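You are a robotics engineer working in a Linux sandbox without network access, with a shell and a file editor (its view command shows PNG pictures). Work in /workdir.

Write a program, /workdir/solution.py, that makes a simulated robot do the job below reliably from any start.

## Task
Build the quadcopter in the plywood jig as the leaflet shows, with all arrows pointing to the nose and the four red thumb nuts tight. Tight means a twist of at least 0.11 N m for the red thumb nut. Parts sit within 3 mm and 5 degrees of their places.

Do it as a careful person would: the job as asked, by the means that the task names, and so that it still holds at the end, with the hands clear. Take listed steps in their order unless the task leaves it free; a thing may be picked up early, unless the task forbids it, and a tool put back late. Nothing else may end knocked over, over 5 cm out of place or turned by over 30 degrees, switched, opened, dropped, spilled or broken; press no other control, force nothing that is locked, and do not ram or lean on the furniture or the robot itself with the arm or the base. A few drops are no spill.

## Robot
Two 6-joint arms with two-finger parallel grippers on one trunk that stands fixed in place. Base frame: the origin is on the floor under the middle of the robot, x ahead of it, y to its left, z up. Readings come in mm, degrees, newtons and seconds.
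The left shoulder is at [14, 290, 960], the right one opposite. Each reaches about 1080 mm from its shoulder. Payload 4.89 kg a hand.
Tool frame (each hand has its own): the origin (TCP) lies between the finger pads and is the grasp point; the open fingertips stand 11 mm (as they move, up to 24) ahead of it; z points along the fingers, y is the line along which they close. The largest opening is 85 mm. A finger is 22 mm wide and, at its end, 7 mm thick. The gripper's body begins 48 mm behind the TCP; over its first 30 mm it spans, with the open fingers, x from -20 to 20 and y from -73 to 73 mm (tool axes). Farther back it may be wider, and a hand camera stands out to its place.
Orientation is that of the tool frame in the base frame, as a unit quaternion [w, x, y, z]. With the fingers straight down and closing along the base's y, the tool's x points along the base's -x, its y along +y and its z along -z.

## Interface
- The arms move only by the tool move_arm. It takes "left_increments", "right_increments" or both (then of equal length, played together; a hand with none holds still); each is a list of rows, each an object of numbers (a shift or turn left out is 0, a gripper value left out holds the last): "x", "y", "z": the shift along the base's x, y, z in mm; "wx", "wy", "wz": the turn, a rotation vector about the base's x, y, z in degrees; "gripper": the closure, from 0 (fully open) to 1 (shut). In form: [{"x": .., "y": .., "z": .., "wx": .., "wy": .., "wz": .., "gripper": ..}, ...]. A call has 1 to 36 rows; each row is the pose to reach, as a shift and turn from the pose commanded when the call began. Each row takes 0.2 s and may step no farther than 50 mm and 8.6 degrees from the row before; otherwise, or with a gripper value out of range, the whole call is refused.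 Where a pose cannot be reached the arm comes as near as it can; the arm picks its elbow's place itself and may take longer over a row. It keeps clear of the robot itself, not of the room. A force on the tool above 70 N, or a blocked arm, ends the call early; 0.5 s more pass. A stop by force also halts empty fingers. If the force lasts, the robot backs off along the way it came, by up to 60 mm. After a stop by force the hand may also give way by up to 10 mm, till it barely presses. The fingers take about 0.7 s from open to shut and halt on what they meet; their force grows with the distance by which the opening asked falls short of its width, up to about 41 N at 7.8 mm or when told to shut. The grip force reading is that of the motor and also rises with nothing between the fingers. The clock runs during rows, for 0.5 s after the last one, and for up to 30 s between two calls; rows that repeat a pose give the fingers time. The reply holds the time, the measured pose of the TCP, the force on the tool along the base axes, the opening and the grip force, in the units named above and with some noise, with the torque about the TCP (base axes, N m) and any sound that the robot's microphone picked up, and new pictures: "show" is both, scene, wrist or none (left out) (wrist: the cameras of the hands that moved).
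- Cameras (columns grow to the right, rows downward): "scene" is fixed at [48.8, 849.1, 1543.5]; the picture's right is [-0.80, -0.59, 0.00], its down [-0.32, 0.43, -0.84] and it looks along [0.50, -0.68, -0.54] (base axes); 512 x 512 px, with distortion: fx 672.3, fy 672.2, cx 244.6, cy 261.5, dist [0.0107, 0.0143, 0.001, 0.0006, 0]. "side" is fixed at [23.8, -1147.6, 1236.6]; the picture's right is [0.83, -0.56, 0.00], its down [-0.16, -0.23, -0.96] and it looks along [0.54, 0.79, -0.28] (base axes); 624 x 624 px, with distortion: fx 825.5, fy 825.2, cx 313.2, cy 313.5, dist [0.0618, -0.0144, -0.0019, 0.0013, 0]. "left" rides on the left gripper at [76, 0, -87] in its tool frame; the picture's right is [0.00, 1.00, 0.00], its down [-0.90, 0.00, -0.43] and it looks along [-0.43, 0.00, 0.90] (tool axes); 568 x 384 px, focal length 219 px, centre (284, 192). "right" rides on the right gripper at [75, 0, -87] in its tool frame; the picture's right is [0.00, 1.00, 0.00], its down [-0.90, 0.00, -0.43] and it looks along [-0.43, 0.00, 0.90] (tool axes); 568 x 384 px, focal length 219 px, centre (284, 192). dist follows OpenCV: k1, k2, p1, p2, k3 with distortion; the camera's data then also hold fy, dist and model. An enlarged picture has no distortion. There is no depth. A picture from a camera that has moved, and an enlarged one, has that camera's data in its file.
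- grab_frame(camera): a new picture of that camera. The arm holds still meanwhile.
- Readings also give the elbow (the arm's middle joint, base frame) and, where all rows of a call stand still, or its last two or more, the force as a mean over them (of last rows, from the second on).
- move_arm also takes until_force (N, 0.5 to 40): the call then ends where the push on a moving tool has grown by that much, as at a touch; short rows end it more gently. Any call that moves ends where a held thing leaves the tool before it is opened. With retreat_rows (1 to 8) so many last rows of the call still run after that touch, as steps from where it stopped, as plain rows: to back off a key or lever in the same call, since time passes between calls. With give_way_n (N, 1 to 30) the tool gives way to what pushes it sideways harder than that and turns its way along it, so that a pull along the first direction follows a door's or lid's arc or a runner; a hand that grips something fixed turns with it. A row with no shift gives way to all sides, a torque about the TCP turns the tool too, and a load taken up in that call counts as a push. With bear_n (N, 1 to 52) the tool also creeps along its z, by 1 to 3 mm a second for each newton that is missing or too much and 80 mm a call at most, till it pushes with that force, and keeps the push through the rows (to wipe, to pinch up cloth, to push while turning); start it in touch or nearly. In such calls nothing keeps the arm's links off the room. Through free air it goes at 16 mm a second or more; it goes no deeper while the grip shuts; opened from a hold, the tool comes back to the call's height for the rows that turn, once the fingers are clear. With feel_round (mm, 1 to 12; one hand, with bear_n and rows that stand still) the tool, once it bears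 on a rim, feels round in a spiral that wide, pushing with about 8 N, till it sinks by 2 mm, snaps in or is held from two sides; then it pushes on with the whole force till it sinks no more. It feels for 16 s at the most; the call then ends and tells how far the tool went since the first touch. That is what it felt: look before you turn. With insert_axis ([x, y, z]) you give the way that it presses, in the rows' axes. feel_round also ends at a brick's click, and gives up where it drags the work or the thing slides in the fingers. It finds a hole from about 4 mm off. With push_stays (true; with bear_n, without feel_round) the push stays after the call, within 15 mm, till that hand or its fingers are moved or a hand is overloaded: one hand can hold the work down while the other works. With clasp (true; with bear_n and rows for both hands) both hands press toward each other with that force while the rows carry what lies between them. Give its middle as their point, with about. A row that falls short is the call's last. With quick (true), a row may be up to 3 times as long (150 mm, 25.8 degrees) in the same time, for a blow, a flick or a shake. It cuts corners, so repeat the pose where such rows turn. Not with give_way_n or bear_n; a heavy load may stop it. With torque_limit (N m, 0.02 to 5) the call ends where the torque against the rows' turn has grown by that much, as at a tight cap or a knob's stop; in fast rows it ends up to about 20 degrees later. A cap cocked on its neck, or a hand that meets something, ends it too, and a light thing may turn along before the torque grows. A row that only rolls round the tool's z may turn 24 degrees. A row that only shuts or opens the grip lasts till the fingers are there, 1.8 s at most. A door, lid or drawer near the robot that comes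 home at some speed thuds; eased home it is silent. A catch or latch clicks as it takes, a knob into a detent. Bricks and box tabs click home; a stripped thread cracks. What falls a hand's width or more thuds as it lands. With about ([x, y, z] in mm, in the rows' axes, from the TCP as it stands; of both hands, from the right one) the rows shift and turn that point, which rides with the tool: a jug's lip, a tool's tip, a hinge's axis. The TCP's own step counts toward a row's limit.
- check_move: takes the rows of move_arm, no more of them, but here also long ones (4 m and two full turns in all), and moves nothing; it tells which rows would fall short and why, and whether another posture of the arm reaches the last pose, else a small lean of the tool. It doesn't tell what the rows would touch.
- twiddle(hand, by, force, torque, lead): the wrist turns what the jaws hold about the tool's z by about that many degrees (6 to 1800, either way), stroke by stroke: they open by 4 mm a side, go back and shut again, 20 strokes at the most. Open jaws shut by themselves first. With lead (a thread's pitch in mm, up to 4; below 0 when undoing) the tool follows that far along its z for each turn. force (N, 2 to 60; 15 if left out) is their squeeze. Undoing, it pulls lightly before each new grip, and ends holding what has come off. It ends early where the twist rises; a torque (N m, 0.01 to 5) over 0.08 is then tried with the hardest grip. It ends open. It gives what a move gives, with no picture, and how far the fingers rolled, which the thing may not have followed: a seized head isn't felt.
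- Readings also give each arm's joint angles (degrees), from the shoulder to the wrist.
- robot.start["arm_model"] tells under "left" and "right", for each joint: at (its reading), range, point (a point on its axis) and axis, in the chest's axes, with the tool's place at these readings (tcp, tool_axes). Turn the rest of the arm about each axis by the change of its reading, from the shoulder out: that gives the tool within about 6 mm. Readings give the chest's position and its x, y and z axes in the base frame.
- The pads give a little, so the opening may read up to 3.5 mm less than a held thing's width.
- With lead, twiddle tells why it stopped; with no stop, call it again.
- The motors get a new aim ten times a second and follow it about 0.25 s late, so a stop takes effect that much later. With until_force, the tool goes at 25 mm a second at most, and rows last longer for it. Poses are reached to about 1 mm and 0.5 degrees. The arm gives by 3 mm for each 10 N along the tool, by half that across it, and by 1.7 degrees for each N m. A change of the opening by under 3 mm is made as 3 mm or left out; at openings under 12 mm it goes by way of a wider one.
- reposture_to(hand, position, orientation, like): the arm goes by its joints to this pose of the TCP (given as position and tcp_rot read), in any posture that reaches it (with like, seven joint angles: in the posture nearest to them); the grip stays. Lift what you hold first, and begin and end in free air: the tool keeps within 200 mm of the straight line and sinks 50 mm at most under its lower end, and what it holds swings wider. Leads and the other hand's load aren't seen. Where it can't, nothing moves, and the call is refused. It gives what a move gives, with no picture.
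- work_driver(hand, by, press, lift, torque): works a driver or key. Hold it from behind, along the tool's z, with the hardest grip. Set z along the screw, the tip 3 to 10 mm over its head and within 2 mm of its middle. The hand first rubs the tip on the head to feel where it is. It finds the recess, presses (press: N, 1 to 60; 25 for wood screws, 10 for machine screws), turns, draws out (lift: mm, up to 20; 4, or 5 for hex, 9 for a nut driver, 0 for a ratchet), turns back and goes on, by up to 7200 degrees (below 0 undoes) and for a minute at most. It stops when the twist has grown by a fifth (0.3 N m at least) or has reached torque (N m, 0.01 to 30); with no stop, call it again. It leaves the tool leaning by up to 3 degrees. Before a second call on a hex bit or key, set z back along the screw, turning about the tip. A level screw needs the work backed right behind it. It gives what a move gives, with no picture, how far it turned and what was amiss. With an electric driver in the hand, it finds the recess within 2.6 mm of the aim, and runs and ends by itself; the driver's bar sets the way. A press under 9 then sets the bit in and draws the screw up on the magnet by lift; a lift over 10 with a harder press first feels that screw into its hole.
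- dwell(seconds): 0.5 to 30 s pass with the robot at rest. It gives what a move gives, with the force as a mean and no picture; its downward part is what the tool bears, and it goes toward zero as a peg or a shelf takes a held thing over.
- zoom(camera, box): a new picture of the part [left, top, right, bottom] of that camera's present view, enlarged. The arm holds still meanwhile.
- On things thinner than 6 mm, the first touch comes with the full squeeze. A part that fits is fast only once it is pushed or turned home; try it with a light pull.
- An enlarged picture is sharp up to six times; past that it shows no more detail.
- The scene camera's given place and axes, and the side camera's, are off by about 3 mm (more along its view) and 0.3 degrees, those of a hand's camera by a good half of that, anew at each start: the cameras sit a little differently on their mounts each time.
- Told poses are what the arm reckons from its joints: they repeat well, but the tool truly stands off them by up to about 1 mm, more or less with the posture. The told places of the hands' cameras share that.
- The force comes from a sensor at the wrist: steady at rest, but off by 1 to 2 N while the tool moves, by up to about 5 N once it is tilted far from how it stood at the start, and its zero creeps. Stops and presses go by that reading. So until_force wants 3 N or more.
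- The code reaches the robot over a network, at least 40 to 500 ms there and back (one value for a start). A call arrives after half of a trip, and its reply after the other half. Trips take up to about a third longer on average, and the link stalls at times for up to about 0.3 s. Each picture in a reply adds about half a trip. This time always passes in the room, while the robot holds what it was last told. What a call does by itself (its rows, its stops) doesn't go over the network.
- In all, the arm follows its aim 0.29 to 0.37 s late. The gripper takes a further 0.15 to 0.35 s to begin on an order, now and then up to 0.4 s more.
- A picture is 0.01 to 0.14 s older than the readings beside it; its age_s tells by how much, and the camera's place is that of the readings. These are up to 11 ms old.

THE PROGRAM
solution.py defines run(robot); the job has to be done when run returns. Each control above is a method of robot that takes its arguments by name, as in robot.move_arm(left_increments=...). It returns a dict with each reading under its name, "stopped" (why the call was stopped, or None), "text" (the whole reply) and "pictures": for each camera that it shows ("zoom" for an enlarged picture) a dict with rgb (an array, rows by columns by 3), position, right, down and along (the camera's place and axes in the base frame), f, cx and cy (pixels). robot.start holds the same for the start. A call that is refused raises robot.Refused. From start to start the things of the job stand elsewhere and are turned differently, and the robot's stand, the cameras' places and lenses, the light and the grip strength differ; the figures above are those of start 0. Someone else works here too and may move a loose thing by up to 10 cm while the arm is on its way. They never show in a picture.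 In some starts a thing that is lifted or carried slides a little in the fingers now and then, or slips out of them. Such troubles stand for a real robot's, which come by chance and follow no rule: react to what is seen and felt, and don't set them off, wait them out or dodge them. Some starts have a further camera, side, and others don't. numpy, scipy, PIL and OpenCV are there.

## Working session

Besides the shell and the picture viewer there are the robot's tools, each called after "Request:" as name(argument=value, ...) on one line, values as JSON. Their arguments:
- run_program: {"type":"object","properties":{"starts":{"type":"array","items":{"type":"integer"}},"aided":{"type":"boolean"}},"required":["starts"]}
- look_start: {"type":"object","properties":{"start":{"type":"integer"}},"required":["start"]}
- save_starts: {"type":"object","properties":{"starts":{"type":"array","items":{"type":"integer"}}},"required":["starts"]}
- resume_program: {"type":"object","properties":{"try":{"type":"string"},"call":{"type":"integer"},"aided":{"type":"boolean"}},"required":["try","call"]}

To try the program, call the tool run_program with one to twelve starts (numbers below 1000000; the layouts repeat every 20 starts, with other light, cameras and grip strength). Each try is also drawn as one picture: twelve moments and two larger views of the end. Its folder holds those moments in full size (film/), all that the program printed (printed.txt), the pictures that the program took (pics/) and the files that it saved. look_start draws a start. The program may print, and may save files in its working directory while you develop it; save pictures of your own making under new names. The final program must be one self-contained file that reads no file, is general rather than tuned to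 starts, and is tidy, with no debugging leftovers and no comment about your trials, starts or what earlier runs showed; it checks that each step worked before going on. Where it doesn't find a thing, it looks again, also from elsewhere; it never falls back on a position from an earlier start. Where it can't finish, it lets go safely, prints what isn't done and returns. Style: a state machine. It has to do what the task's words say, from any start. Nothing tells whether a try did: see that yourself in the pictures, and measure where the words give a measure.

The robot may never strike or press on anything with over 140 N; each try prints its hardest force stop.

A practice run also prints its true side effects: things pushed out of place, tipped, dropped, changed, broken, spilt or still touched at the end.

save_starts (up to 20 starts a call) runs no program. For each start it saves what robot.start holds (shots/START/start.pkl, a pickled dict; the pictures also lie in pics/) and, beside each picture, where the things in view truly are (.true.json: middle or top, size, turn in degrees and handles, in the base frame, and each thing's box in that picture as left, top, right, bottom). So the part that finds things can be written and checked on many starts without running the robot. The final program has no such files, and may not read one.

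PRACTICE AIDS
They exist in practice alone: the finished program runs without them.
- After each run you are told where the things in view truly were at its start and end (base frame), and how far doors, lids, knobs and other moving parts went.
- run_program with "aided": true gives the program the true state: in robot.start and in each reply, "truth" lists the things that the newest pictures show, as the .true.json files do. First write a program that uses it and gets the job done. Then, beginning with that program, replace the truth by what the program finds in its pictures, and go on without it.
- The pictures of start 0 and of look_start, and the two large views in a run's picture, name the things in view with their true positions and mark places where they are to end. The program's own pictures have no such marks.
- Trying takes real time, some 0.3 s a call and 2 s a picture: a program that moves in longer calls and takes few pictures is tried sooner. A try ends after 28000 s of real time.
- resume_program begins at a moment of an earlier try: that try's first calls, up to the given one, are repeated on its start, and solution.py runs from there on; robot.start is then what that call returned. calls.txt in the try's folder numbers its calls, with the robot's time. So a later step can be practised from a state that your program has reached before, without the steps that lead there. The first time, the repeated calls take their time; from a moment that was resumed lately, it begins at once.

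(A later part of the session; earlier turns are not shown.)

```bash
cd /workdir; cat src/60_bench.py src/70_hand.py; cat dev/mk.sh; cat dev/footer.py; cat dev/exp_recover.py
```

```text
# ---------------------------------------------------------------- what is known about the bench

TRAY_THICKNESS = 6.5
# In the jig's frame: where loose parts may lie, and places to put one down, nearest first.
BENCH_LOW, BENCH_HIGH = np.array([-340.0, -420.0]), np.array([205.0, 455.0])
SPOTS = sorted((spot for spot in itertools.product(range(-15, 176, 30), range(-330, 391, 30)) if norm(spot) > 80), key=norm)
FURNITURE_SOLID, JIG_SOLID, LEAFLET_SOLID = Solid(FURNITURE), Solid(JIG.blocks), Solid(LEAFLET.blocks)

TOPPLED = 35.0  # the lean beyond which a part is not known by its edges
UPRIGHT, ON_ITS_SIDE, UPSIDE_DOWN = [np.eye(4)], [turn(x=90), turn(x=-90)], [turn(x=180)]
LETTING_GO = shift(z=10)  # a pinched part may be let go this far above the ground

# With no seat, the part is only put down elsewhere.
Move = namedtuple("Move", "part seat plan")


class Part:
    def __init__(self, kind, pose, score=1.0):
        self.kind, self.pose, self.score = kind, pose, score
        self.model, self.solid = MODELS[kind], part_solid(kind)
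        self.fallen = self.tight = False

    @property
    def toppled(self):
        return lean(self.pose) > TOPPLED

    @property
    def heart(self):
        return apply(self.pose, self.model.lumps[0].corners.mean(0))

    @property
    def middle(self):
        return apply(self.pose, (self.solid.low + self.solid.high) / 2)

    @property
    def corners(self):
        return apply(self.pose, self.solid.corners)

    @property
    def body(self):
        return self.pose, self.model.blocks

    def obstacle(self):
        return Obstacle(self.pose, self.solid)

    def clashes(self, other):
        """Whether this sighting is likely to be a piece of another part, or the same part again."""
        if {self.kind, other.kind} == {"stud plate", "battery deck"} or self.kind == other.kind:
            return norm((self.middle - other.middle)[:2]) < min(1.8 * self.solid.high[1], 20)
        flattened = other.solid.blocks + [[0, 0, -50], [0, 0, 50]]
        return self.model.round and distances(apply(inverse(other.pose), [self.middle]), flattened)[0] < 2


class Bench:
    """The jig, what is fitted in it and what lies around it."""

    def __init__(self, jig):
        self.jig = jig
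        self.plate = jig @ shift(z=RAIL_TOP)
        self.leaflet = self.leaflet_at(-155)
        self.trays = np.zeros((0, 3))
        self.loose, self.fitted = [], []

    # ------------------------------------------------------------ places

    @property
    def level(self):
        return self.jig[2, 3] - BOARD_THICKNESS

    def local(self, points):
        return apply(inverse(self.jig), points)

    def ground(self, point):
        """The height of the board, a tray or the bench under a point."""
        if np.abs(self.local(point)[:2]).max() < 126:
            return self.jig[2, 3]
        on_tray = np.count_nonzero(np.linalg.norm((self.trays - point)[:, :2], axis=1) < 12) > 20
        return self.level + TRAY_THICKNESS * on_tray

    def on_bench(self, points):
        """Whether points lie over the part of the bench that the leaflet leaves free."""
        local, sheet = self.local(points)[..., :2], apply(inverse(self.leaflet), points)
        return ((local > BENCH_LOW) & (local < BENCH_HIGH)).all(-1) & ((sheet[..., 2] > 0) | (sheet[..., 1] > 212))

    def leaflet_at(self, x):
        return self.jig @ shift(x, -64, -BOARD_THICKNESS) @ turn(y=60)

    def seated(self, seats):
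        """The parts as they lie in these seats."""
        return [Part(seat.kind, self.plate @ seat.pose) for seat in seats]

    def obstacles(self, *but):
        fixed = [Obstacle(self.jig, FURNITURE_SOLID), Obstacle(self.jig, JIG_SOLID), Obstacle(self.leaflet, LEAFLET_SOLID),
                 Obstacle(np.eye(4), points=self.trays)]
        return fixed + [part.obstacle() for part in self.seated(self.fitted) + self.loose if part not in but]

    # ------------------------------------------------------------ progress

    def empty_seats(self):
        return [seat for seat in SEATS if seat not in self.fitted]

    def next_seats(self):
        """The seats that the first unfinished step has left."""
        empty = self.empty_seats()
        return [seat for seat in empty if any(seat in step and empty[0] in step for step in STEPS)]

    def missing(self):
        """How many of each kind are neither fitted nor known to lie about."""
        return COUNTS - Counter(thing.kind for thing in self.fitted + self.loose)

    # ------------------------------------------------------------ measuring

    def relocate(self, measured, expected):
        """Correct the jig and the plate by what one of them was found to be off."""
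        correction = measured @ inverse(expected)
        self.jig, self.plate = correction @ self.jig, correction @ self.plate

    def measure_work(self, sights):
        """Measure the assembly, or else the empty jig, in (view, bodies that hide it) sights."""
        parts = self.seated(self.fitted)
        pieces = [(moved(part.model.edges, seat.pose), [other.body for other in parts if other is not part])
                  for seat, part in zip(self.fitted, parts)] or [(moved(JIG.edges, inverse(self.plate) @ self.jig), [])]
        pieces = [(view, edges, bodies + more) for view, more in sights for edges, bodies in pieces]
        fit = fit_pieces(pieces, self.plate, (2, 2, 1.5, 0.05, 0.05, 0.5), (2.5, 1.5, 1, 0.6, 0.4))
        if fit.support < 0.5:
            fit = max(fit, fit_pieces(pieces, self.plate, (8, 8, 1.5, 0.05, 0.05, 3), (12, 8, 6, 4, 2.5, 1.5, 1, 0.6, 0.4)),
                      key=lambda fit: fit.support)
        if fit.support > 0.35:
            self.relocate(fit.pose, self.plate)

    def measure_surroundings(self, views):
        """Measure the jig, the leaflet and the trays in views from high above."""
        self.relocate(fit_edges(JIG.edges, self.jig, views, (3, 3, 3, 0.02, 0.02, 1), (3, 2, 1, 0.6)).pose, self.jig)
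        leaflet = max((fit_edges(LEAFLET.edges, self.leaflet_at(x), views, (15, 15, 0.1, 0.01, 0.01, 3), (16, 10, 6, 3, 2, 1),
                                 axes=self.jig[:3, :3]) for x in (-155, -172)), key=lambda fit: fit.support)
        if leaflet.support > 0.4:
            self.leaflet = leaflet.pose
        reach = apply(self.jig, [(x, y, 0) for x, y in itertools.product(*zip(BENCH_LOW, BENCH_HIGH))])
        xs, ys = (np.arange(low, high, 4.0) for low, high in zip(reach.min(0)[:2], reach.max(0)[:2]))
        wood = plan_view(map(Colours, views), "wood", xs, ys, self.level + TRAY_THICKNESS) > 0.6
        rows, columns = np.nonzero(cv2.morphologyEx(wood.astype(np.uint8), cv2.MORPH_OPEN, np.ones((3, 3))))
        points = np.c_[xs[rows], ys[columns], np.full(len(rows), self.level + TRAY_THICKNESS)]
        self.trays = points[self.on_bench(points) & (np.abs(self.local(points)[:, :2]).max(1) > 136)]

    def sight(self, kinds, views):
        """The upright parts of these kinds that seem to show in views from one place."""
        colours, eye, found = [Colours(view) for view in views], views[0].eye, []
        frame = list(itertools.product(*zip((0, 0), PICTURE_SIZE)))
        seen = np.concatenate([view.on_level(frame, self.level)[:, :2] for view in views])
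        for kind in kinds:
            most = COUNTS[kind] + (4 if kind == "spacer" else 1)
            for score, pose in search(MODELS[kind], colours, seen.min(0), seen.max(0), self.level + LONG_PARTS.get(kind, 0), most):
                if score > 0.6:
                    rise = 0 if kind in LONG_PARTS else self.ground(place(pose)) - self.level
                    match = refine(kind, shift(*(eye - place(pose)) * rise / (eye[2] - pose[2, 3])) @ pose, colours)
                    found.append(Part(kind, match.pose, match.score))
        return found

    def take_stock(self, sightings, views):
        """Keep the best of the known parts and new sightings.  One that the views don't confirm counts for little."""
        for part in self.loose:
            if any(view.sees(part.corners).all() for view in views):
                part.score = min(part.score, 0.4)
        candidates, self.loose = self.loose + sightings, []
        for part in sorted(candidates, key=lambda part: -part.score - 0.3 * (not part.model.round)):
            if (self.missing()[part.kind] and part.score > 0.35 and self.on_bench(part.middle)
                    and not any(part.clashes(other) for other in self.loose + self.seated(self.fitted))):
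                self.loose.append(part)

    def evidence(self, kind, views, *but):
        known = [(self.jig, JIG.lumps)] + [(part.pose, part.model.lumps) for part in self.seated(self.fitted) + self.loose
                                           if part not in but]
        return [Evidence(kind, Colours(view, [(self.leaflet, [LEAFLET_SHEET])]), known) for view in views]

    def strays(self, kind, views, point, radius, most):
        """What may be an unaccounted part of a kind, in any attitude, around a point."""
        evidence = self.evidence(kind, views)
        matches = [find_attitude(kind, evidence, heart, self.level)
                   for heart in likely_places(kind, evidence, point, radius, self.level, self.on_bench, most)]
        return sorted((Part(kind, pose, score) for score, pose in matches if score > 0.25), key=lambda part: -part.score)

    def identify(self, stray, views):
        """The part that close views from several sides show near a stray, or None."""
        parts = [part for part in self.strays(stray.kind, views, stray.heart, 50, 3)
                 if sum(view.contains(view.project(part.heart), margin=10) for view in views) >= min(2, len(views))]
        if not parts:
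            return None
        part = parts[0]
        if not part.toppled:
            fit = polish(part.kind, part.pose, views, [other.body for other in self.seated(self.fitted)])
            if fit.support > 0.5:
                part.pose, part.score = fit.pose, max(part.score, fit.support)
        lowest = min(apply(part.pose, np.concatenate([lump.corners for lump in part.model.lumps])), key=lambda point: point[2])
        if abs(lowest[2] - self.ground(lowest)) < 2.5:
            part.pose = shift(z=self.ground(lowest) - lowest[2]) @ part.pose
        return part if part.score > 0.33 else None

    # ------------------------------------------------------------ planning

    def next_move(self, prejudice):
        """The Move that fits a part of the present step, or else one that makes that possible, or None."""
        wanted = [part for part in self.loose if part.kind in (seat.kind for seat in self.next_seats())]
        fallen = [part for part in wanted if part.fallen]
        return (fallen and self.move_one_of(fallen, prejudice)) or self.move_one_of(wanted, prejudice)

    def move_one_of(self, parts, prejudice):
        pairs = [(part, seat) for seat in self.next_seats() for part in parts if part.kind == seat.kind]
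        transfers = functools.cache(lambda part: Transfers(part.kind, part.pose, self.obstacles(part), prejudice))
        moves = [Move(part, seat, self.plan_fitting(part, transfers(part), seat)) for part, seat in pairs if not part.toppled]
        moves = [move for move in moves if move.plan]
        if moves:
            choices = Counter(move.part for move in moves)
            return min(moves, key=lambda move: (choices[move.part], move.plan.cost))
        in_the_way = [other for part, seat in pairs for other in self.blockers(part, seat)]
        neighbours = [other for part in parts for other in self.loose if other is not part
                      and (other.obstacle().gap(part.pose, part.solid) < AMPLE_GAP or norm(other.middle - part.middle) < 70)]
        for part in dict.fromkeys(in_the_way + parts + neighbours):
            plan = self.plan_putting_down(part, transfers(part))
            if plan:
                return Move(part, None, plan)
        return None

    def blockers(self, part, seat):
        """The other loose parts that lie where a part is to go."""
        return [other for other in self.loose
                if other is not part and other.obstacle().gap(self.plate @ seat.pose, part.solid) < 1.5]

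    def plan_fitting(self, part, transfers, seat):
        if self.blockers(part, seat):
            return None
        if part.kind == "thumb nut":
            return transfers.best(tuple(grasp for grasp in grasps(part.kind) if not grasp.tilt), [self.plate @ seat.pose], TWIDDLE_ROLL)
        return transfers.best(grasps(part.kind), [self.plate @ seat.pose])

    def free_places(self, part, attitudes):
        """For each spot on the board or the bare bench with room for a part, its poses there."""
        taken = self.obstacles(part)[2:] + [other.obstacle() for other in self.seated(self.empty_seats())]
        middle = (part.solid.low + part.solid.high) / 2
        rests = [attitude @ shift(*-middle) for attitude in attitudes]
        rests = [shift(z=-apply(rest, part.solid.corners)[:, 2].min()) @ rest for rest in rests]
        yaws = [0] if part.model.round and attitudes is UPRIGHT else range(0, 360, 45)
        for x, y in SPOTS:
            poses = []
            for yaw, rest in itertools.product(yaws, rests):
                pose = self.jig @ level_pose(x, y, 0, yaw) @ rest
                from_middle = np.abs(self.local(apply(pose, part.solid.edges))[:, :2]).max(1)
                on_board = from_middle.max() < 122
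                pose = pose if on_board else shift(z=-BOARD_THICKNESS) @ pose
                if ((on_board or from_middle.min() > 134) and self.on_bench(apply(pose, 1.1 * part.solid.corners)).all()
                        and all(obstacle.gap(pose, part.solid) > 6 for obstacle in taken)):
                    poses.append(pose)
            if poses and norm((apply(poses[0], middle) - part.middle)[:2]) > 40:
                yield poses

    def plan_putting_down(self, part, transfers):
        """A plan to put a part down where it is in nobody's way, or None.

        It is to end upright where it can be taken to a seat.  A toppled one may get there by stages.
        """
        kind, obstacles = part.kind, transfers.obstacles
        seats = [seat for seat in self.empty_seats() if seat.kind == kind]

        def places(attitudes, most):
            return list(itertools.islice(self.free_places(part, attitudes), most))

        def to_a_seat(start):
            onward = Transfers(kind, start, obstacles)
            return next(filter(None, (self.plan_fitting(part, onward, seat) for seat in seats)), None)

        def to_lie(attitudes):
            goals = [LETTING_GO @ pose for poses in places(attitudes, 3) for pose in poses]
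            return lambda start: Transfers(kind, start, obstacles).best(pinches(kind), goals)

        upright = places(UPRIGHT, 14)
        plan = (self.plan_stopover(transfers, grasps(kind), upright, np.eye(4), to_a_seat)
                or self.plan_stopover(transfers, pinches(kind), upright, LETTING_GO, to_a_seat))
< truncated lines 277-384 >
...       heights = [(place(self.aim) - place(tool)) @ way] * 3
        for end, step in legs:
            if end < heights[-1]:
                heights += np.linspace(heights[-1], end, int(np.ceil((heights[-1] - end) / step)) + 1)[1:].tolist()
        path = [shift(*height * way) @ tool for height in heights]
        if norm(difference(path[0], self.aim)) > 5:
            self.move(path[0], pace=10)
        return any(self.play(path[first:first + ROWS_PER_CALL], until_force=force)
                   for first in range(0, len(path), ROWS_PER_CALL))

    def feel_round(self):
        """Bear down and circle until the held part sinks."""
        self.play([self.aim] * 3, bear_n=8, feel_round=2.5, insert_axis=[0, 0, -1])

    def twiddle(self, **options):
        reply = self.note(self.robot.twiddle(hand=self.side, **options))
        self.held_width = 0.0
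        self.lose_track()
        return reply

    def shut_on(self, width, excess):
        """Shut the fingers.  Gives whether they met something of that width, or up to `excess` wider."""
        self.play([self.aim] * 2, opening=0)
        self.held_width = width if -PAD_GIVE < self.opening - width < excess else 0.0
        return bool(self.held_width)

    def open_to(self, opening):
        self.held_width = 0.0
        self.play([self.aim] * 2, opening)

    # ------------------------------------------------------------ looking

    def picture(self, box):
        picture = self.robot.zoom(camera=self.side, box=[int(round(edge)) for edge in box])["pictures"]["zoom"]
        self.offset = difference(View(picture).tool, self.told)
        return picture

    def view(self, box):
        return View(self.picture(box), CAMERA if self.mount is None else self.mount, max(self.opening, self.held_width))

    def look(self, points, margin=6.0):
        """A view enlarged to take in these points, with a margin in mm."""
        local = apply(inverse(self.pose @ (CAMERA if self.mount is None else self.mount)), points)
        depths = np.maximum(local[:, 2:], 20)
        low = np.maximum((PICTURE_SIZE / 2 + FOCAL * (local[:, :2] - margin) / depths).min(0), 0)
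        high = np.minimum((PICTURE_SIZE / 2 + FOCAL * (local[:, :2] + margin) / depths).max(0), PICTURE_SIZE)
        size = PICTURE_SIZE * np.clip(((high - low) / PICTURE_SIZE).max(), 1 / 6, 1)
        corner = np.clip((low + high - size) / 2, 0, PICTURE_SIZE - size)
        return self.view([*corner, *(corner + size)])

    def calibrate(self):
        """Find out how the camera sits on the hand, if that is not known yet."""
        if self.mount is None and self.opening > WIDE_OPEN - 1:
            self.mount = camera_mount([self.picture(box) for box in FINGER_BOXES])
#!/bin/bash
# usage: mk.sh [stop] [resume-log resume-call]   |   mk.sh final
cd /workdir
python - "$@" <<'P'
import sys,glob
src="\n\n\n".join(open(f).read().strip("\n") for f in sorted(glob.glob('src/*.py')))+"\n"
a=sys.argv[1:]
if a[:1]!=['final']:
    src+=f"\n_STOP={a[0] if a else 99}\n_RESUME={(a[1],int(a[2])) if len(a)>2 else None}\n"
    src+="_STATE_NAMES='find_jig survey search_again search_nearby search_fallen judge choose approach grasp lift align insert tighten release put_down put_back check finish recover back_off give_up'\n"+open('dev/footer.py').read()+''.join(open(f'dev/exp_{e}.py').read() for e in __import__('os').environ.get('EXP','').split())
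compile(src,'solution.py','exec'); open('solution.py','w').write(src); print(len(src.split('\n')),'lines')
P

# ================= development only =================
import pickle as _pk, sys as _sys, time as _time, traceback as _tb, re as _re, resource as _res
np.set_printoptions(precision=2, suppress=True, linewidth=200)
_LOG = dict(views=[], fits=[], truth=[], states=[])
_CUR = dict(b=None, t=0, n=0, state='', start=None)
_F = []
def _p(*a):
    if not _F: _F.append(open('debug.txt', 'w'))
    print(f"[{_CUR['n']:3d} {_CUR['t']:4.0f}]", *a, file=_F[0], flush=True)
class _Robot:
    def __init__(s, r): s._r = r; s.start = r.start; s.Refused = r.Refused
    def __getattr__(s, name):
        f = getattr(s._r, name)
        def call(**kw):
            try: rep = f(**kw)
            except s.Refused as e: _p('REFUSED', name, str(e)[:300]); raise
            _CUR['n'] += 1; _CUR['t'] = rep.get('t', _CUR['t']); _CUR['rep'] = rep
            if 'truth' in rep: _LOG['truth'].append((_CUR['n'], rep['truth']))
            h = _CUR['b'].hand.side; opts = {k: v for k, v in kw.items() if 'increments' not in k}
            txt = rep['text']
            if name == 'twiddle' or (name == 'move_arm' and (opts or rep['stopped'])) or name == 'dwell':
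                _p('   ', name, opts, 'pos', rep[h + '_position'], 'F', rep[h + '_force'], 'T', rep[h + '_ft_torque'], 'w', rep[h + '_width'], '|', (rep['stopped'] or '')[:(18 if 'as was asked' in (rep['stopped'] or '') else 300)], len(kw.get(h + '_increments', [])))
            lines = [l for l in txt.split('\n') if not l.startswith(('t:', 'left_', 'right_', 'chest', 'left joints', 'right joints')) and l != rep['stopped']]
            if name != 'zoom' and lines: _p('      text', ' / '.join(lines)[:400])
            if name == 'twiddle' and 'fingers rolled' not in rep:
                _p('NOKEY', list(rep)); rep['fingers rolled'] = float(_re.search(r'rolled: (-?[\d.]+)', txt).group(1))
            return rep
        return call
_view = Hand.view
def _hview(self, box):
    v = _view(self, box); v.n = len(_LOG['views'])
    _LOG['views'].append(dict(jpg=cv2.imencode('.png', v.rgb)[1], camera=v.camera, tool=v.tool, focal=v.focal, centre=v.centre, fingers=v.fingers, call=_CUR['n'], state=_CUR['state'], side=self.side))
    return v
Hand.view = _hview
def _note(who, pieces, start, f, spread=None, kw={}, extra=''):
    d = difference(f.pose, start)
    _p(f"    fit#{len(_LOG['fits'])} {who} v{sorted({getattr(v, 'n', -1) for v, _, _ in pieces})} sup {f.support:.2f} n {f.count} d", d, 'at', place(f.pose), extra)
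    _LOG['fits'].append(dict(who=who, pieces=[(getattr(v, 'n', -1), tuple(e), b) for v, e, b in pieces], start=start, pose=f.pose, spread=spread, kw=kw, kind=getattr(_CUR['b'].part, 'kind', None)))
_fit = fit_pieces
def fit_pieces(pieces, pose, spread, reaches, *a, **k):
    f = _fit(pieces, pose, spread, reaches, *a, **k)
    fr = _sys._getframe(1); names = []
    while fr and len(names) < 5: names.append(fr.f_code.co_name); fr = fr.f_back
    who = next(n for n in names if n not in ('fit_edges', '<genexpr>', '<listcomp>'))
    if who in ('approach', 'measure_work', 'find_jig'): _note(who, pieces, pose, f, spread, k)
    return f
_track = track_held
def track_held(model, view, held):
    f, mv = _track(model, view, held); p = shift(*apply(inverse(held), [0, 0, 15]))
    _note('measure_held', [(view, model.edges, ())], view.tool @ held, f._replace(pose=view.tool @ f.pose), extra=f'MOVED {difference(f.pose @ p, held @ p)[[0, 2, 4]]}' if mv else '')
    return f, mv
_guides = measure_on_guides
def measure_on_guides(model, view, seated, rise, bodies):
    f = _guides(model, view, seated, rise, bodies); _note('check', [(view, model.edges, bodies)], seated, f); return f
_refine = refine
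def refine(kind, pose, colours):
    m = _refine(kind, pose, colours)
    if _CUR['state'] == 'approach': _note('refine', [(colours[0].view, MODELS[kind].edges, ())], pose, Fit(m.pose, m.score, 0))
    return m
_stock = Bench.take_stock
def _st(self, sightings, views):
    _stock(self, sightings, views)
    _p('    stock: missing', dict(self.missing()), 'weak', [(p.kind, round(p.score, 2), self.local(p.middle).round().tolist()) for p in self.loose if p.score < .62], 'v', [v.n for v in views])
Bench.take_stock = _st
_NAMES = {'orange arm': 'orange motor arm', 'blue arm': 'blue motor arm', 'spacer': 'frame spacer', 'thumb nut': 'red thumb nut'}
_CENTRE={'stud plate':(0,0,24.5),'orange arm':(90.8,0,14.6),'blue arm':(90.8,0,14.6),'speed controller':(-5.3,0,5.3),'flight controller':(0,0,4.5),'video transmitter':(-17.5,0,15.6),'camera pod':(5.5,0,12.3),'spacer':(0,0,15),'battery deck':(0,0,2.5),'thumb nut':(0,0,6)}
def _vs(p):
    c = apply(p.pose, _CENTRE[p.kind]); T = [t for t in _CUR['rep'].get('truth', []) if t['name'] == _NAMES.get(p.kind, p.kind)]
    s = f"{p.score:.2f} at {_CUR['b'].bench.local(c).round()} lean {lean(p.pose):.0f}"
    if T:
        t = min(T, key=lambda t: norm(np.array(t['centre']) - c)); s += f" err {(c - t['centre']).round(1)} true tilt {t['tilt']}"
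    return s
_strays = Bench.strays
def _str(self, kind, views, point, radius, most):
    t = _time.process_time(); r = _strays(self, kind, views, point, radius, most)
    _p('    strays', kind, 'v', [v.n for v in views], f'{_time.process_time() - t:.0f}s', ' | '.join(map(_vs, r[:3])))
    _LOG.setdefault('strays', []).append(dict(call=_CUR['n'], kind=kind, views=[v.n for v in views], point=point, radius=radius, found=[(p.score, p.pose) for p in r], state=_state(_CUR['b'])))
    return r
Bench.strays = _str
_identify = Bench.identify
def _idf(self, stray, views):
    r = _identify(self, stray, views); _p('    identify', r and _vs(r)); return r
Bench.identify = _idf
_attitude_score = attitude_score
def attitude_score(kind, evidence, pose):
    r = _attitude_score(kind, evidence, pose)
    if _CUR['state'] == 'approach': _p('    attitude', round(r, 2), 'v', evidence[0].view.n)
    return r
def _state(self):
    b = self.bench
    return dict(call=_CUR['n'], jig=b.jig, plate=b.plate, leaflet=b.leaflet, trays=b.trays, loose=[(p.kind, p.pose, p.score) for p in b.loose], fallen=[p.fallen for p in b.loose],
                 fitted=[SEATS.index(s) for s in b.fitted], mounts={h: v.mount for h, v in self.hands.items()}, side=self.hand.side, parked=set(self.parked))
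_shut = Hand.shut_on
def _so(self, *a):
    r = _shut(self, *a); _p('    shut', self.opening, 'for', a[0]); return r
Hand.shut_on = _so
_short = Builder.short
def _sh(self):
    if _CUR.get('short') != _CUR['n']: _p('    SHORT', self.part.kind, difference(self.hand.pose @ self.held, self.goal()), 'rise', round(self.seat.rise, 1))
    _CUR['short'] = _CUR['n']; return _short(self)
Builder.short = _sh
def _wrap(name):
    f = getattr(Builder, name)
    def g(self, *a):
        _CUR['state'] = name
        if name == 'choose':
            b = self.bench
            _LOG['states'].append(_state(self))
            if len(b.fitted) >= _STOP: return self.finish
        elif name == 'approach':
            q = self.plan; _p('==', self.part.kind, 'to', place(self.seat.pose) if self.seat else f'spot {self.bench.local(place(q.goal)).round()}', q.side, 'tilt', q.grasp.tilt, 'open', q.grasp.opening, f'cost {q.cost:.1f} score {self.part.score:.2f}', self.bench.local(self.part.middle).round(), *([q.grasp.grip, f'lean {lean(q.start):.0f}>{lean(q.goal):.0f} tool {180 - lean(q.start @ q.grasp.pose):.0f}>{180 - lean(q.goal @ q.grasp.pose):.0f}'] if self.part.fallen else []))
        else: _p(name, *a)
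        if name == 'approach': _LOG.setdefault('plans', []).append(dict(call=_CUR['n'], kind=self.part.kind, start=q.start, goal=q.goal, grasp=q.grasp.pose, opening=q.grasp.opening, side=q.side))
        r = f(self, *a)
        if name == 'grasp': _p('    width', self.hand.opening)
        return r
    g.__name__ = name
    setattr(Builder, name, g)
def run(robot):
    for n in _STATE_NAMES.split():
        if hasattr(Builder, n): _wrap(n)
    b = _CUR['b'] = Builder(_Robot(robot)); t0 = _time.time()
    m = _re.search(r'start(\d+)', __import__('os').getcwd()); _CUR['start'] = int(m.group(1)) if m else None; _p('START', _CUR['start'], __import__('os').getcwd())
    try:
        if _RESUME:
            st = [s for s in _pk.load(open(_RESUME[0], 'rb'))['states'] if s['call'] == _RESUME[1]][-1]
            B = b.bench = Bench(st['jig']); B.plate, B.leaflet, B.trays = st['plate'], st['leaflet'], st['trays']
            B.loose = [Part(*x) for x in st['loose']]; B.fitted = [SEATS[i] for i in st['fitted']]
            for h in b.hands: b.hands[h].mount = st['mounts'][h]
            b.hand = b.hands[st['side']]; b.parked = st['parked']; b.find_jig = b.choose; _CUR['n'] = _RESUME[1]
        b.run()
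    except Exception: print(_tb.format_exc()[-600:]); _p(_tb.format_exc())
    _pk.dump(_LOG, open('log.pkl', 'wb'))
    _p('END fitted', len(b.bench.fitted) if b.bench else None, 'real', round(_time.time() - t0), 'cpu', round(_time.process_time()), 'MB', _res.getrusage(0).ru_maxrss // 1024)

#TEMP injected drops.  _DROP: kind -> chance; _SKIP: don't recover, only record
import random as _rnd
_INJ = dict(row=None, rng=None, done=set(), n=0)
_DROPCFG = dict(chance={'stud plate': .3, 'orange arm': .25, 'blue arm': .25, 'spacer': .25, 'thumb nut': .3}, default=.35)
_lift0 = Builder.lift
def _lift(self):
    if _INJ['rng'] is None: _INJ['rng'] = _rnd.Random((_CUR['start'] or 0) * 7 + 1)
    r = _INJ['rng']; _INJ['row'] = None; key = len(self.bench.fitted)
    if (_CUR['start'] or 0) >= 1000 and key not in _INJ['done'] and self.seat and r.random() < _DROPCFG['chance'].get(self.part.kind, _DROPCFG['default']):
        far = norm(difference(self.plan.goal, self.plan.start)[:2])
        _INJ['row'] = r.randint(2, 8 + int(far / 17)); 
    _INJ['done'].add(key)
    return _lift0(self)
Builder.lift = _lift
_play0 = Hand.play
def _play(self, poses, opening=None, **o):
    k = _INJ['row']
    if k is None or not self.held_width: return _play0(self, poses, opening, **o)
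    if o: _INJ['row'] = None; return _play0(self, poses, opening, **o)
    if k >= len(poses): _INJ['row'] -= len(poses); return _play0(self, poses, opening, **o)
    _INJ['row'] = None; poses = (list(poses) + [poses[-1]] * 3)[:k + 3]
    rows = [dict(zip(("x", "y", "z", "wx", "wy", "wz"), difference(p, self.aim).round(3).tolist())) for p in poses[:36]]
    rows[min(k, len(rows) - 1)]['gripper'] = float(np.clip(1 - (self.held_width + 7) / 85, 0, 1))
    rep = self.note(self.robot.move_arm(**{f"{self.side}_increments": rows})); self.lose_track()
    _p('INJECT', _CUR['b'].part.kind, 'hand', place(self.pose)); _INJ['n'] += 1; _INJ['just'] = True
    raise Dropped
Hand.play = _play
_give_up0 = Builder.give_up
def _give_up(self, trouble):
    if (_CUR['start'] or 0) < 1000 or self.held is not None or not self.bench or 'blocked' in trouble or not self.bench.next_seats(): return _give_up0(self, trouble)
    seat = self.bench.next_seats()[0]; _p('SKIPPING', seat.kind, trouble)
    if seat.kind == 'stud plate': return _give_up0(self, trouble)
    self.bench.fitted.append(seat); self.tries.clear()
    P = [p for p in self.bench.loose if p.kind == seat.kind]
    if len(P) > sum(s.kind == seat.kind for s in self.bench.empty_seats()): self.bench.loose.remove(max(P, key=lambda p: p.fallen))
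    return self.choose
Builder.give_up = _give_up
_choose0 = Builder.choose
def _choose(self):
    _INJ.setdefault('t0', _time.time())
    if _time.time() - _INJ['t0'] > 4200: _p('TIME IS UP'); return self.finish
    return _choose0(self)
Builder.choose = _choose
```

```bash
cd /workdir; cat src/47_fallen.py src/55_planning.py; diff -r dev/src_023 src
```

```text
# ---------------------------------------------------------------- finding a part that has fallen

# Points spread evenly over a part's surface, about its heart: the middle of its first lump.
# shown: for each of the DIRECTIONS, which points the part itself leaves in view.
Skin = namedtuple("Skin", "heart points normals colours shown")
DIRECTIONS = Rotation.random(400, random_state=0).apply(UP)
# The stages of a search: step size, rounds, trials for each candidate, candidates kept and points on the skin.
CLIMB = ((3, 1, 1, 200, 400), (2.5, 2, 12, 60, 400), (2, 4, 24, 24, 400), (1.2, 5, 24, 10, 800), (0.6, 5, 30, 4, 2000),
         (0.3, 5, 40, 2, 2000))
ROUND_CLIMB = ((3, 2, 8, 300, 200), (1.2, 3, 6, 200, 400), (0.6, 3, 8, 50, 800), (0.4, 4, 16, 10, 2000), (0.3, 5, 30, 2, 2000))


@functools.cache
def skin_of(kind, count):
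    lumps = MODELS[kind].lumps
    hulls = [ConvexHull(lump.corners) for lump in lumps]
    faces = [(hull.points[face], plane[:3], lump.colour)
             for hull, lump in zip(hulls, lumps) for face, plane in zip(hull.simplices, hull.equations)]
    triangles, normals, colours = map(np.array, zip(*faces))
    areas = np.cumsum(np.linalg.norm(np.cross(*(triangles[:, 1:] - triangles[:, :1]).swapaxes(0, 1)), axis=1))
    index = np.arange(count) + 0.5
    face = np.searchsorted(areas, index * areas[-1] / count)
    a, b = np.sqrt(index * 0.7548777 % 1), index * 0.5698403 % 1
    points = np.einsum("nk,nkd->nd", np.c_[1 - a, a * (1 - b), a * b], triangles[face])
    normals, shown = normals[face], np.ones((len(DIRECTIONS), count), bool)
    for hull in hulls:
        planes = np.unique(hull.equations.round(6), axis=0)
        heights = np.c_[points + 0.05 * normals, np.ones(count)] @ planes.T
        for row, slopes in zip(shown, DIRECTIONS @ planes[:, :3].T):
            crossings = -heights / slopes
            row &= crossings[:, slopes < 0].max(1, initial=0) > crossings[:, slopes > 0].min(1)
    heart, outer = lumps[0].corners.mean(0), shown.any(0)
    return Skin(heart, points[outer] - heart, normals[outer], colours[face][outer], shown[:, outer])


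def painting(view, layers, margin=0):
    """A picture of (label, points) layers: each one's convex hull, grown by a margin in mm, over those before."""
    image = np.zeros(view.rgb.shape[:2], np.uint8)
    for label, points in layers:
        depths = view.depth(points)
        if depths.min() > 10:
            hull = cv2.convexHull(np.rint(view.project(points)).astype(np.int32))
            cv2.fillConvexPoly(image, hull, label)
            cv2.polylines(image, [hull], True, label, int(2 * margin * view.focal / depths.mean()) + 1)
    return image


class Evidence:
    """What a view says for and against a part's colours, pixel by pixel.

    A colour that the known (pose, lumps) things account for says nothing for the part, and they may hide it.
    """

    def __init__(self, kind, shades, known):
        self.kind, self.view = kind, shades.view
        self.layer = {name: k for k, name in enumerate(dict.fromkeys(lump.colour for lump in MODELS[kind].lumps))}
        layers = [(2 + self.layer.get(lump.colour, -1), apply(pose, lump.corners)) for pose, lumps in known for lump in lumps]
        labels = painting(self.view, sorted(layers, key=lambda layer: layer[1][:, 2].max()), margin=1.5)
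        self.pro = np.array([shades.free * shades[name] * (labels != 2 + k) for name, k in self.layer.items()])
        self.con = np.array([shades.free * (1 - shades[name]) * np.float32(np.where(labels, 0.4, 1)) for name in self.layer])

    def scale(self, point):
        """Pixels for each mm at a point."""
        return self.view.focal / max(self.view.depth(point), 50)

    def spottiness(self, points, radius):
        """How much more of the part's main colour shows at points than around them."""
        sigma = radius * self.scale(points.mean((0, 1)))
        inner, outer = (cv2.GaussianBlur(self.pro[0], (0, 0), factor * sigma) for factor in (0.5, 1.5))
        pixels = self.view.project(points)
        return sample(inner - outer, pixels), self.view.contains(pixels)

    def weigh(self, skin, rotations, hearts, blur):
        """For each pose, the sum of the evidence under the part's skin, and the most that it could be."""
        view, (rows, columns), middle = self.view, self.pro.shape[1:], hearts.mean(0)
        sigma = max(blur * self.scale(middle), 0.3)
        maps = np.concatenate([cv2.GaussianBlur(image, (0, 0), sigma) for image in self.pro - self.con])
        offsets = hearts - view.eye
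        to_eye = -np.einsum("kd,kde->ke", unit(offsets), rotations)
        x, y, z = np.float32((view.camera[:3, :3].T @ rotations) @ skin.points.T + (offsets @ view.camera[:3, :3])[:, :, None]).swapaxes(0, 1)
        z = np.maximum(z, 10)
        u, v = (float(centre) + view.focal * side / z for centre, side in zip(view.centre, (x, y)))
        facing = np.maximum(to_eye @ skin.normals.T, 0)
        areas = facing * (view.depth(middle) / z) ** 2 * skin.shown[np.argmax(to_eye @ DIRECTIONS.T, axis=1)]
        areas *= (u > 0) & (u < columns - 1) & (v > 0) & (v < rows - 1)
        if self.kind == "spacer":  # where it mirrors the ground it has the ground's colour
            areas *= ramp(2 * facing * (rotations[:, 2] @ skin.normals.T) + unit(offsets)[:, 2:], -0.4, 0.1)
        layers = np.array([rows * self.layer[name] for name in skin.colours], np.float32)
        return (areas * cv2.remap(maps, u, v + layers, cv2.INTER_LINEAR)).sum(1), areas.sum(1)

    def overlap(self, pose):
        """How many pixels of the main colour lie on the part, and how many just beside it."""
        layers = [(1, apply(pose, lump.corners)) for lump in MODELS[self.kind].lumps]
        inside, near, around = (painting(self.view, layers, margin) for margin in (0, 1.5, 6))
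        return np.array([(self.pro[0] * inside).sum(), (self.pro[0] * (around - near)).sum()])


def likely_places(kind, evidence, middle, reach, level, allowed, most):
    """Where the part's heart may be, in a square of the bench.  allowed(points) rules places out."""
    radius = np.sort(np.ptp(MODELS[kind].lumps[0].corners, axis=0))[1] / 2
    xs, ys = (middle[k] + np.arange(-reach, reach, 3.0) for k in (0, 1))
    grid = np.stack(np.meshgrid(xs, ys, level + np.arange(7, 75, 6), indexing="ij"), -1)
    values, seen = zip(*(each.spottiness(grid.reshape(len(xs), -1, 3), radius) for each in evidence))
    values = (np.sum(np.multiply(values, seen), 0) / np.maximum(np.sum(seen, 0), 1)).reshape(grid.shape[:3])
    values *= allowed(grid) * (1 - (grid[..., 2] - level) / 300)
    places = []
    while len(places) < most and values.max() > 0.1:
        places.append(grid[np.unravel_index(np.argmax(values), values.shape)])
        values[np.linalg.norm(grid[..., :2] - places[-1][:2], axis=-1) < 2 * radius + 8] = 0
    return places


def attitude_score(kind, evidence, pose):
    """How well the views show the part at a pose (0 to 1)."""
    skin = skin_of(kind, 2000)
    total, bound = np.sum([each.weigh(skin, pose[None, :3, :3], apply(pose, [skin.heart]), 0.3) for each in evidence], axis=0)[:, 0]
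    on_it, beside_it = sum(each.overlap(pose) for each in evidence)
    return float(max(total, 0) / max(bound, 1) * on_it / (on_it + 2 * beside_it + 1))


def find_attitude(kind, evidence, heart, level):
    """The Match of a part that lies anyhow with its heart near a place, and nowhere below a level.

    Random attitudes climb by random steps of falling size, and ever fewer of them are kept.
    """
    rotations = Rotation.random(300 if MODELS[kind].round else 6000, random_state=0).as_matrix()
    hearts, rng = np.tile(heart, (len(rotations), 1)), np.random.default_rng(0)
    for stride, rounds, children, keep, count in ROUND_CLIMB if MODELS[kind].round else CLIMB:
        skin = skin_of(kind, count)
        levers = np.sqrt((skin.points ** 2).sum(1).mean() - (skin.points ** 2).mean(0)) + 15 * stride * MODELS[kind].round
        for _ in range(rounds):
            shape = (len(hearts), children, 6)
            steps = stride * rng.normal(size=shape) * rng.choice([0, 0, 0.5, 1, 3], shape)
            steps[:, 0] = 0
            hearts = (hearts[:, None] + steps[..., :3] @ rotations.swapaxes(1, 2)).reshape(-1, 3)
            rotations = np.repeat(rotations, children, 0) @ Rotation.from_rotvec(steps[..., 3:].reshape(-1, 3) / levers).as_matrix()
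            totals, bounds = np.sum([each.weigh(skin, rotations, hearts, 0.7 * stride) for each in evidence], axis=0)
            sunk = np.maximum(level - 1 - hearts[:, 2] - (rotations[:, 2] @ skin.points.T).min(1), 0)
            merits = (totals - 0.03 * sunk * bounds).reshape(shape[:2])
            best = (merits.argmax(1) + children * np.arange(len(merits)))[np.argsort(-merits.max(1))[:keep]]
            rotations, hearts = rotations[best], hearts[best]
    pose = shift(*hearts[0])
    pose[:3, :3] = rotations[0]
    pose = pose @ shift(*-skin.heart)
    if kind == "spacer" and lean(pose) > 90:
        pose = pose @ END_FOR_END
    if MODELS[kind].round:  # with its y level
        pose = pose @ turn(z=np.degrees(np.arctan2(pose[2, 1], pose[2, 0])))
    return Match(attitude_score(kind, evidence, pose), pose)


def polish(kind, pose, views, bodies):
    """The Fit of the edges of a part that is about upright.  It is taken to be level unless the edges say otherwise."""
    top = MODELS[kind].lumps[0].corners
    pivot = shift(*top.mean(0)[:2], top[:, 2].max())
    edges, start = moved(MODELS[kind].edges, inverse(pivot)), pose @ pivot
    fits = []
    for guess, freedom in ((level_pose(*place(start), heading(start)), 0.1), (start, 5)):
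        for variant in (np.eye(4), inverse(pivot) @ turn(z=180) @ pivot)[:1 + (kind in NEARLY_SYMMETRIC)]:
            fit = fit_edges(edges, guess @ variant, views, (2, 2, 2, freedom, freedom, 4), (3, 2, 1.5, 1, 0.6, 0.4), bodies)
            fits.append((fit.support - 0.012 * freedom, fit._replace(pose=fit.pose @ inverse(pivot))))
    return max(fits, key=lambda pair: pair[0])[1]
# ---------------------------------------------------------------- choosing a hand and a grasp

SIDES = ("left", "right")
CARRY_HEIGHT = 75.0  # over the board, for the lowest point of the hand and its load
TWIDDLE_ROLL = 75.0  # leaves the wrist room for a stroke either way

# The fingers close across the part's x, turned by `yaw`, at `x` along it, with the camera
# toward its -x.  tips: how high over the part's underside the fingertips may end, best first.
# deeper: how much lower they go where the ground lets them.
Grip = namedtuple("Grip", "yaw x width tips cost deeper")


def grips(yaws, width, tips, x=0.0, cost=0.0, deeper=0.0):
    return [Grip(yaw, x, width, tips, cost, deeper) for yaw in yaws]


ARM_GRIPS = [Grip(yaw, way * x, 14.2, (0, 2), turned + outward, 3)
             for yaw, way, turned in ((0, 1, 0), (180, -1, 5)) for x, outward in ((81, 0), (111, 2.5))]
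GRIPS = {
    "stud plate": grips(range(0, 360, 90), 68, (16,), x=32) + grips(range(0, 360, 90), 68, (16,), x=-32, cost=3),
    "orange arm": ARM_GRIPS, "blue arm": ARM_GRIPS,
    "speed controller": grips((0, 180), 42, (2.5,)),
    "flight controller": grips(range(0, 360, 90), 39, (2,)),
    "video transmitter": grips((0, 180), 32, (4.5,)),
    "camera pod": grips((0, 180), 35, (9, 15)),
    "spacer": grips([0], 12, (9, 16, 21)),
    "battery deck": grips([0], 46, (1.5,), deeper=6),
    "thumb nut": grips([0], 15.5, (4.5,))}
TILTS = (0, 10, -10, 20, -20, 30, -30, 40, -40, 47, -47)

OPENINGS = ((14, 0), (7, 1.5))  # how much wider than the part the fingers come down, and the cost of that

# A part that no grip suits is pinched from any side, at a point and along one of its axes, to be set down anew.
Pinch = namedtuple("Pinch", "point axis width deeper", defaults=[2.0])
ARM_PINCHES = [Pinch((150, 0, 20), "x", 32)] + [Pinch((x, 0, 3.5), *way) for x in (81, 111) for way in (("y", 14.2), ("z", 8))]
PINCHES = {
    "stud plate": [Pinch((x, 0, 1), "y", width) for x, width in ((0, 46), (-60, 46), (63, 36))],
    "orange arm": ARM_PINCHES, "blue arm": ARM_PINCHES,
    "speed controller": [Pinch((x, 0, 5), "y", 42) for x in (-10, 0, 10)] + [Pinch((-5, 0, 5), "x", 52)],
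    "flight controller": [Pinch((0, 0, z), axis, 39) for axis in "xy" for z in (2, 4.5)],
    "video transmitter": [Pinch((0, 0, z), "y", 32) for z in (6, 9)] + [Pinch((3, 0, 6), "z", 13)]
                         + [Pinch((0, y, z), "x", 28) for y in (-13, 13) for z in (6, 9)],
    "camera pod": [Pinch((0, 0, 14), "y", 35), Pinch((5.5, 0, 12), "x", 33), Pinch((0, 0, 12), "z", 24.5)],
    "spacer": [Pinch((0, 0, z), "y", 12) for z in (15, 21, 26)] + [Pinch((0, 0, 15), "z", 30)],
    "battery deck": [Pinch((x, 0, 1), "y", 46) for x in (-60, 0, 60)],
    "thumb nut": [Pinch((0, 0, z), "y", 15.5) for z in (4, 7.5, 11)] + [Pinch((0, 0, 6), "z", 12)]}
PAD_POINTS = [(0, 9), (0, 4), (4, 6), (-4, 6), (7.3, 3.6), (-7.3, 3.6), (9, 2), (-9, 2)]  # across the pad, back from its tip
# In a tight place the fingers may come down off the part's middle or askew, and draw it into line as they shut.
ENTRIES = [(*opening, 0, 0) for opening in OPENINGS] + [(22, 5, *way) for way in ((8, 0), (-8, 0), (0, 18), (0, -18))]

# start, goal: the part's poses, in the variants of its symmetry that suit the grasp.
Plan = namedtuple("Plan", "cost side grasp start goal")


class Grasp:
    """A way to hold a part.  pose: the tool's in the part's frame.  opening: that of the fingers on their way down."""

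    def __init__(self, cost, grip, pose, opening, tilt):
        self.cost, self.grip, self.pose, self.opening, self.tilt = cost, grip, pose, opening, tilt
        self.width, self.is_pinch = grip.width, isinstance(grip, Pinch)

    def clears(self, itself):
        return itself.gap(self.pose, hand_solid(self.opening, self.opening)) > 2


@functools.cache
def grasps(kind):
    """All ways to hold a part for fitting it."""
    itself, found = Obstacle(np.eye(4), part_solid(kind)), []
    for grip, tilt, (slack, tightness) in itertools.product(GRIPS[kind], TILTS, OPENINGS):
        for rank, tips in enumerate(grip.tips):
            lowest_corner = np.array([6 * np.clip(tilt / 30, -1, 1), 0, -FINGER_WIDTH / 2 * abs(np.sin(np.radians(tilt)))])
            pose = (turn(z=grip.yaw) @ shift(*([grip.x, 0, tips] - lowest_corner)) @ turn(y=tilt)
                    @ FINGERS_DOWN @ shift(z=-fingertip_lead(grip.width)))
            cost = grip.cost + 1.5 * rank + tightness + 2 * bool(tilt) + 0.6 * (tilt / 10) ** 2
            found.append(Grasp(cost, grip, pose, grip.width + slack, tilt))
    return tuple(grasp for grasp in found if grasp.clears(itself))


@functools.cache
def pinches(kind):
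    """All ways to hold a part for setting it down."""
    itself, found = Obstacle(np.eye(4), part_solid(kind)), []
    onto_axis = {"x": turn(z=90), "y": np.eye(4), "z": turn(x=90)}
    for pinch, flip, tilt, (across, back), (slack, tightness, aside, skew) in itertools.product(
            PINCHES[kind], (0, 180), range(-165, 181, 15), PAD_POINTS, ENTRIES):
        if MODELS[kind].round and (flip or skew or pinch.axis == "z" and tilt):
            continue
        pose = (shift(*pinch.point) @ onto_axis[pinch.axis] @ turn(z=flip + skew) @ turn(y=tilt)
                @ FINGERS_DOWN @ shift(across, aside, back - fingertip_lead(pinch.width)))
        found.append(Grasp(tightness + 0.2 * (abs(across) + 9 - back), pinch, pose, pinch.width + slack, tilt))
    return tuple(grasp for grasp in found if grasp.clears(itself))


def variants(kind, pose):
    """The poses in which a part looks and fits the same."""
    turns = range(0, 360, 15) if MODELS[kind].round else (0, 180) if kind == "battery deck" else (0,)
    return [pose @ turn(z=angle) for angle in turns]


def efforts(kind, side, sites, choices, full_roll=FULL_ROLL):
    """For each grasp and each of a part's poses, the cost of having the hand there and over it."""
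    tools = sites @ np.array([grasp.pose for grasp in choices])[:, None]
    lifted = tools.copy()
    lifted[..., 2, 3] += [BOARD_LEVEL + CARRY_HEIGHT + 7 - apply(site, part_solid(kind).corners)[:, 2].min() for site in sites]
    slope, down = np.abs(tools[..., 2, 1]), -tools[..., 2, 2]
    costs, fair = np.full(slope.shape, np.inf), (slope < 0.5) & (down > 0.42)
    costs[fair] = np.maximum(strain(side, tools[fair], full_roll), strain(side, lifted[fair]))
    return costs + 8 * slope + 10 * (1 - down) ** 2


def best_site(sites, costs, grasp, obstacles, bound=np.inf):
    """The cheapest (cost, pose) among the sites of a part held by a grasp, with the room for the hand counted in."""
    best = (np.inf, None)
    for k in np.argsort(costs):
        if costs[k] >= min(bound, best[0] - 0.3):
            break
        cost = costs[k] + crowding(sites[k] @ grasp.pose, hand_solid(grasp.width, grasp.opening), obstacles)
        if cost < best[0]:
            best = (cost, sites[k])
    return best


class Transfers:
    """The ways to carry a part away from a pose with one hand.  prejudice(side, grasp) is a further cost."""

    def __init__(self, kind, start, obstacles, prejudice=lambda side, grasp: 0):
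        self.kind, self.obstacles, self.prejudice = kind, obstacles, prejudice
        ends = (start, start @ END_FOR_END) if kind == "spacer" else (start,)
        starts = np.array([pose for end in ends for pose in variants(kind, end)])
        self.efforts = functools.cache(lambda side, choices: efforts(kind, side, starts, choices))
        self.pick = functools.cache(lambda side, choices, k: best_site(starts, self.efforts(side, choices)[k], choices[k], obstacles))

    def best(self, choices, goals, full_roll=FULL_ROLL):
        """The best Plan with one of these grasps to one of the goal poses, or None."""
        goals = np.array([variant for pose in goals for variant in variants(self.kind, pose)])
        puts = {side: efforts(self.kind, side, goals, choices, full_roll) for side in SIDES}
        hopes = [(choices[k].cost + self.prejudice(side, choices[k]), least, side, k) for side in SIDES
                 for k, least in enumerate(self.efforts(side, choices).min(1) + puts[side].min(1)) if least < np.inf]
        best = Plan(60.0, None, None, None, None)
        for cost, least, side, k in sorted(hopes, key=lambda hope: hope[0] + hope[1]):
            if cost + least >= best.cost:
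                break
            pick_cost, pick = self.pick(side, choices, k)
            put_cost, put = best_site(goals, puts[side][k], choices[k], self.obstacles, best.cost - cost - pick_cost)
            if cost + pick_cost + put_cost < best.cost:
                best = Plan(cost + pick_cost + put_cost, side, choices[k], pick, put)
        return best if best.side else None
diff -r dev/src_023/60_bench.py src/60_bench.py
196c196
<         return part if part.score > 0.5 else None
---
>         return part if part.score > 0.33 else None
diff -r dev/src_023/70_hand.py src/70_hand.py
95a96,97
>         if norm(difference(path[0], self.aim)) > 5:
>             self.move(path[0], pace=10)
diff -r dev/src_023/80_builder.py src/80_builder.py
186,187c186,187
<         """Look for the part in any attitude: where it was last, and then farther and farther off."""
<         bench, lost, here = self.bench, self.part, self.station_over(self.part)
---
>         """Look for the part in any attitude.  A faint sighting has to be just where it was, or the best one near there."""
>         bench, lost, found = self.bench, self.part, []
189,190c189,192
<         for station in sorted([here, *SURVEY_STATIONS, *OTHER_STATIONS], key=lambda station: norm(np.subtract(station[1:], here[1:]))):
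<             if not bench.missing()[lost.kind]:
---
>         for part in self.sightings(lost) if bench.missing()[lost.kind] else ():
>             distance = norm(part.middle - lost.middle)
>             if part.score > 0.5 or distance < 15:
>                 found = [part]
191a194,205
>             found += [part] if distance < 130 else []
>         if not found:
>             return self.choose
>         self.part = max(found, key=lambda part: part.score)
>         self.part.fallen, self.part.tight = True, lost.tight
>         bench.loose.append(self.part)
>         return self.judge if self.seat else self.choose
> 
>     def sightings(self, lost):
>         """What may be a lost part, each seen from close by: where it was last, and then farther and farther off."""
>         bench, here = self.bench, self.station_over(lost)
>         for station in sorted([here, *SURVEY_STATIONS, *OTHER_STATIONS], key=lambda station: norm(np.subtract(station[1:], here[1:]))):
194,198c208
<             for part in filter(None, (bench.identify(stray, self.views_around(stray)) for stray in strays[:2])):
<                 self.part, part.fallen, part.tight = part, True, lost.tight
<                 bench.loose.append(part)
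<                 return self.judge if self.seat else self.choose
<         return self.choose
---
>             yield from filter(None, (bench.identify(stray, self.views_around(stray)) for stray in strays[:2]))
249c259
<         """Look at the part from above, then from just over the grasp."""
---
>         """Look at the part from above, then from just over the grasp.  A toppled one has just been measured."""
251,252c261
<         hand, part, grasp, first = self.hand, self.part, self.plan.grasp, self.look_from_above()
<         planned, variant = part.pose, inverse(part.pose) @ self.plan.start
---
>         hand, part, grasp = self.hand, self.part, self.plan.grasp
254,256c263,266
<             score = attitude_score(part.kind, self.bench.evidence(part.kind, [first], part), planned)
<         else:
<             score, part.pose = refine(part.kind, planned, [Colours(first)])
---
>             self.hover_over(self.plan.start @ grasp.pose)
>             return self.grasp
>         planned, variant, first = part.pose, inverse(part.pose) @ self.plan.start, self.look_from_above()
>         score, part.pose = refine(part.kind, planned, [Colours(first)])
262,273c272,279
<         tool = part.pose @ variant @ grasp.pose
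<         hover = shift(*22 * way_up(tool)) @ tool
<         hand.move(self.raised(hover), hover)
<         if not part.toppled:
<             second = hand.look(part.corners)
<             spread = (2, 2, 3, 2, 2, 3) if part.kind in LONG_PARTS else (2, 2, 2, 0.1, 0.1, 3)
<             fit = fit_edges(part.model.edges, part.pose, [first, second], spread, (2, 1.5, 1, 0.6, 0.4))
<             if fit_edges(part.model.edges, fit.pose, [second], (0.3,) * 6, (0.6, 0.4)).support < 0.4:
<                 self.blame_grasp()
<                 return self.search_fallen if self.exhausted("doubt", 1) else self.choose
<             part.pose = fit.pose
<         self.plan = self.plan._replace(start=part.pose @ variant)
---
>         self.hover_over(part.pose @ variant @ grasp.pose)
>         second = hand.look(part.corners)
>         spread = (2, 2, 3, 2, 2, 3) if part.kind in LONG_PARTS else (2, 2, 2, 0.1, 0.1, 3)
>         fit = fit_edges(part.model.edges, part.pose, [first, second], spread, (2, 1.5, 1, 0.6, 0.4))
>         if fit_edges(part.model.edges, fit.pose, [second], (0.3,) * 6, (0.6, 0.4)).support < 0.4:
>             self.blame_grasp()
>             return self.search_fallen if self.exhausted("doubt", 1) else self.choose
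>         part.pose, self.plan = fit.pose, self.plan._replace(start=fit.pose @ variant)
275a282,284
>     def hover_over(self, tool):
>         self.travel(shift(*22 * way_up(tool)) @ tool, self.plan.grasp.opening)
> 
299c308
<         if fit.support < 0.35:
---
>         if fit.support < 0.45:
336c345
<         self.travel(self.holding_at(goal, 15))
---
>         self.travel(self.raised(self.holding_at(goal)))
338c347
<         self.hand.feel_down(self.holding_at(goal), [(4, 3), (-5, 1)], force=4)
---
>         self.hand.feel_down(self.holding_at(goal), [(4, 4), (-5, 1)], force=4)
371c380,381
<         self.measure_held()
---
>         if not self.measure_held():
>             return self.put_back
```

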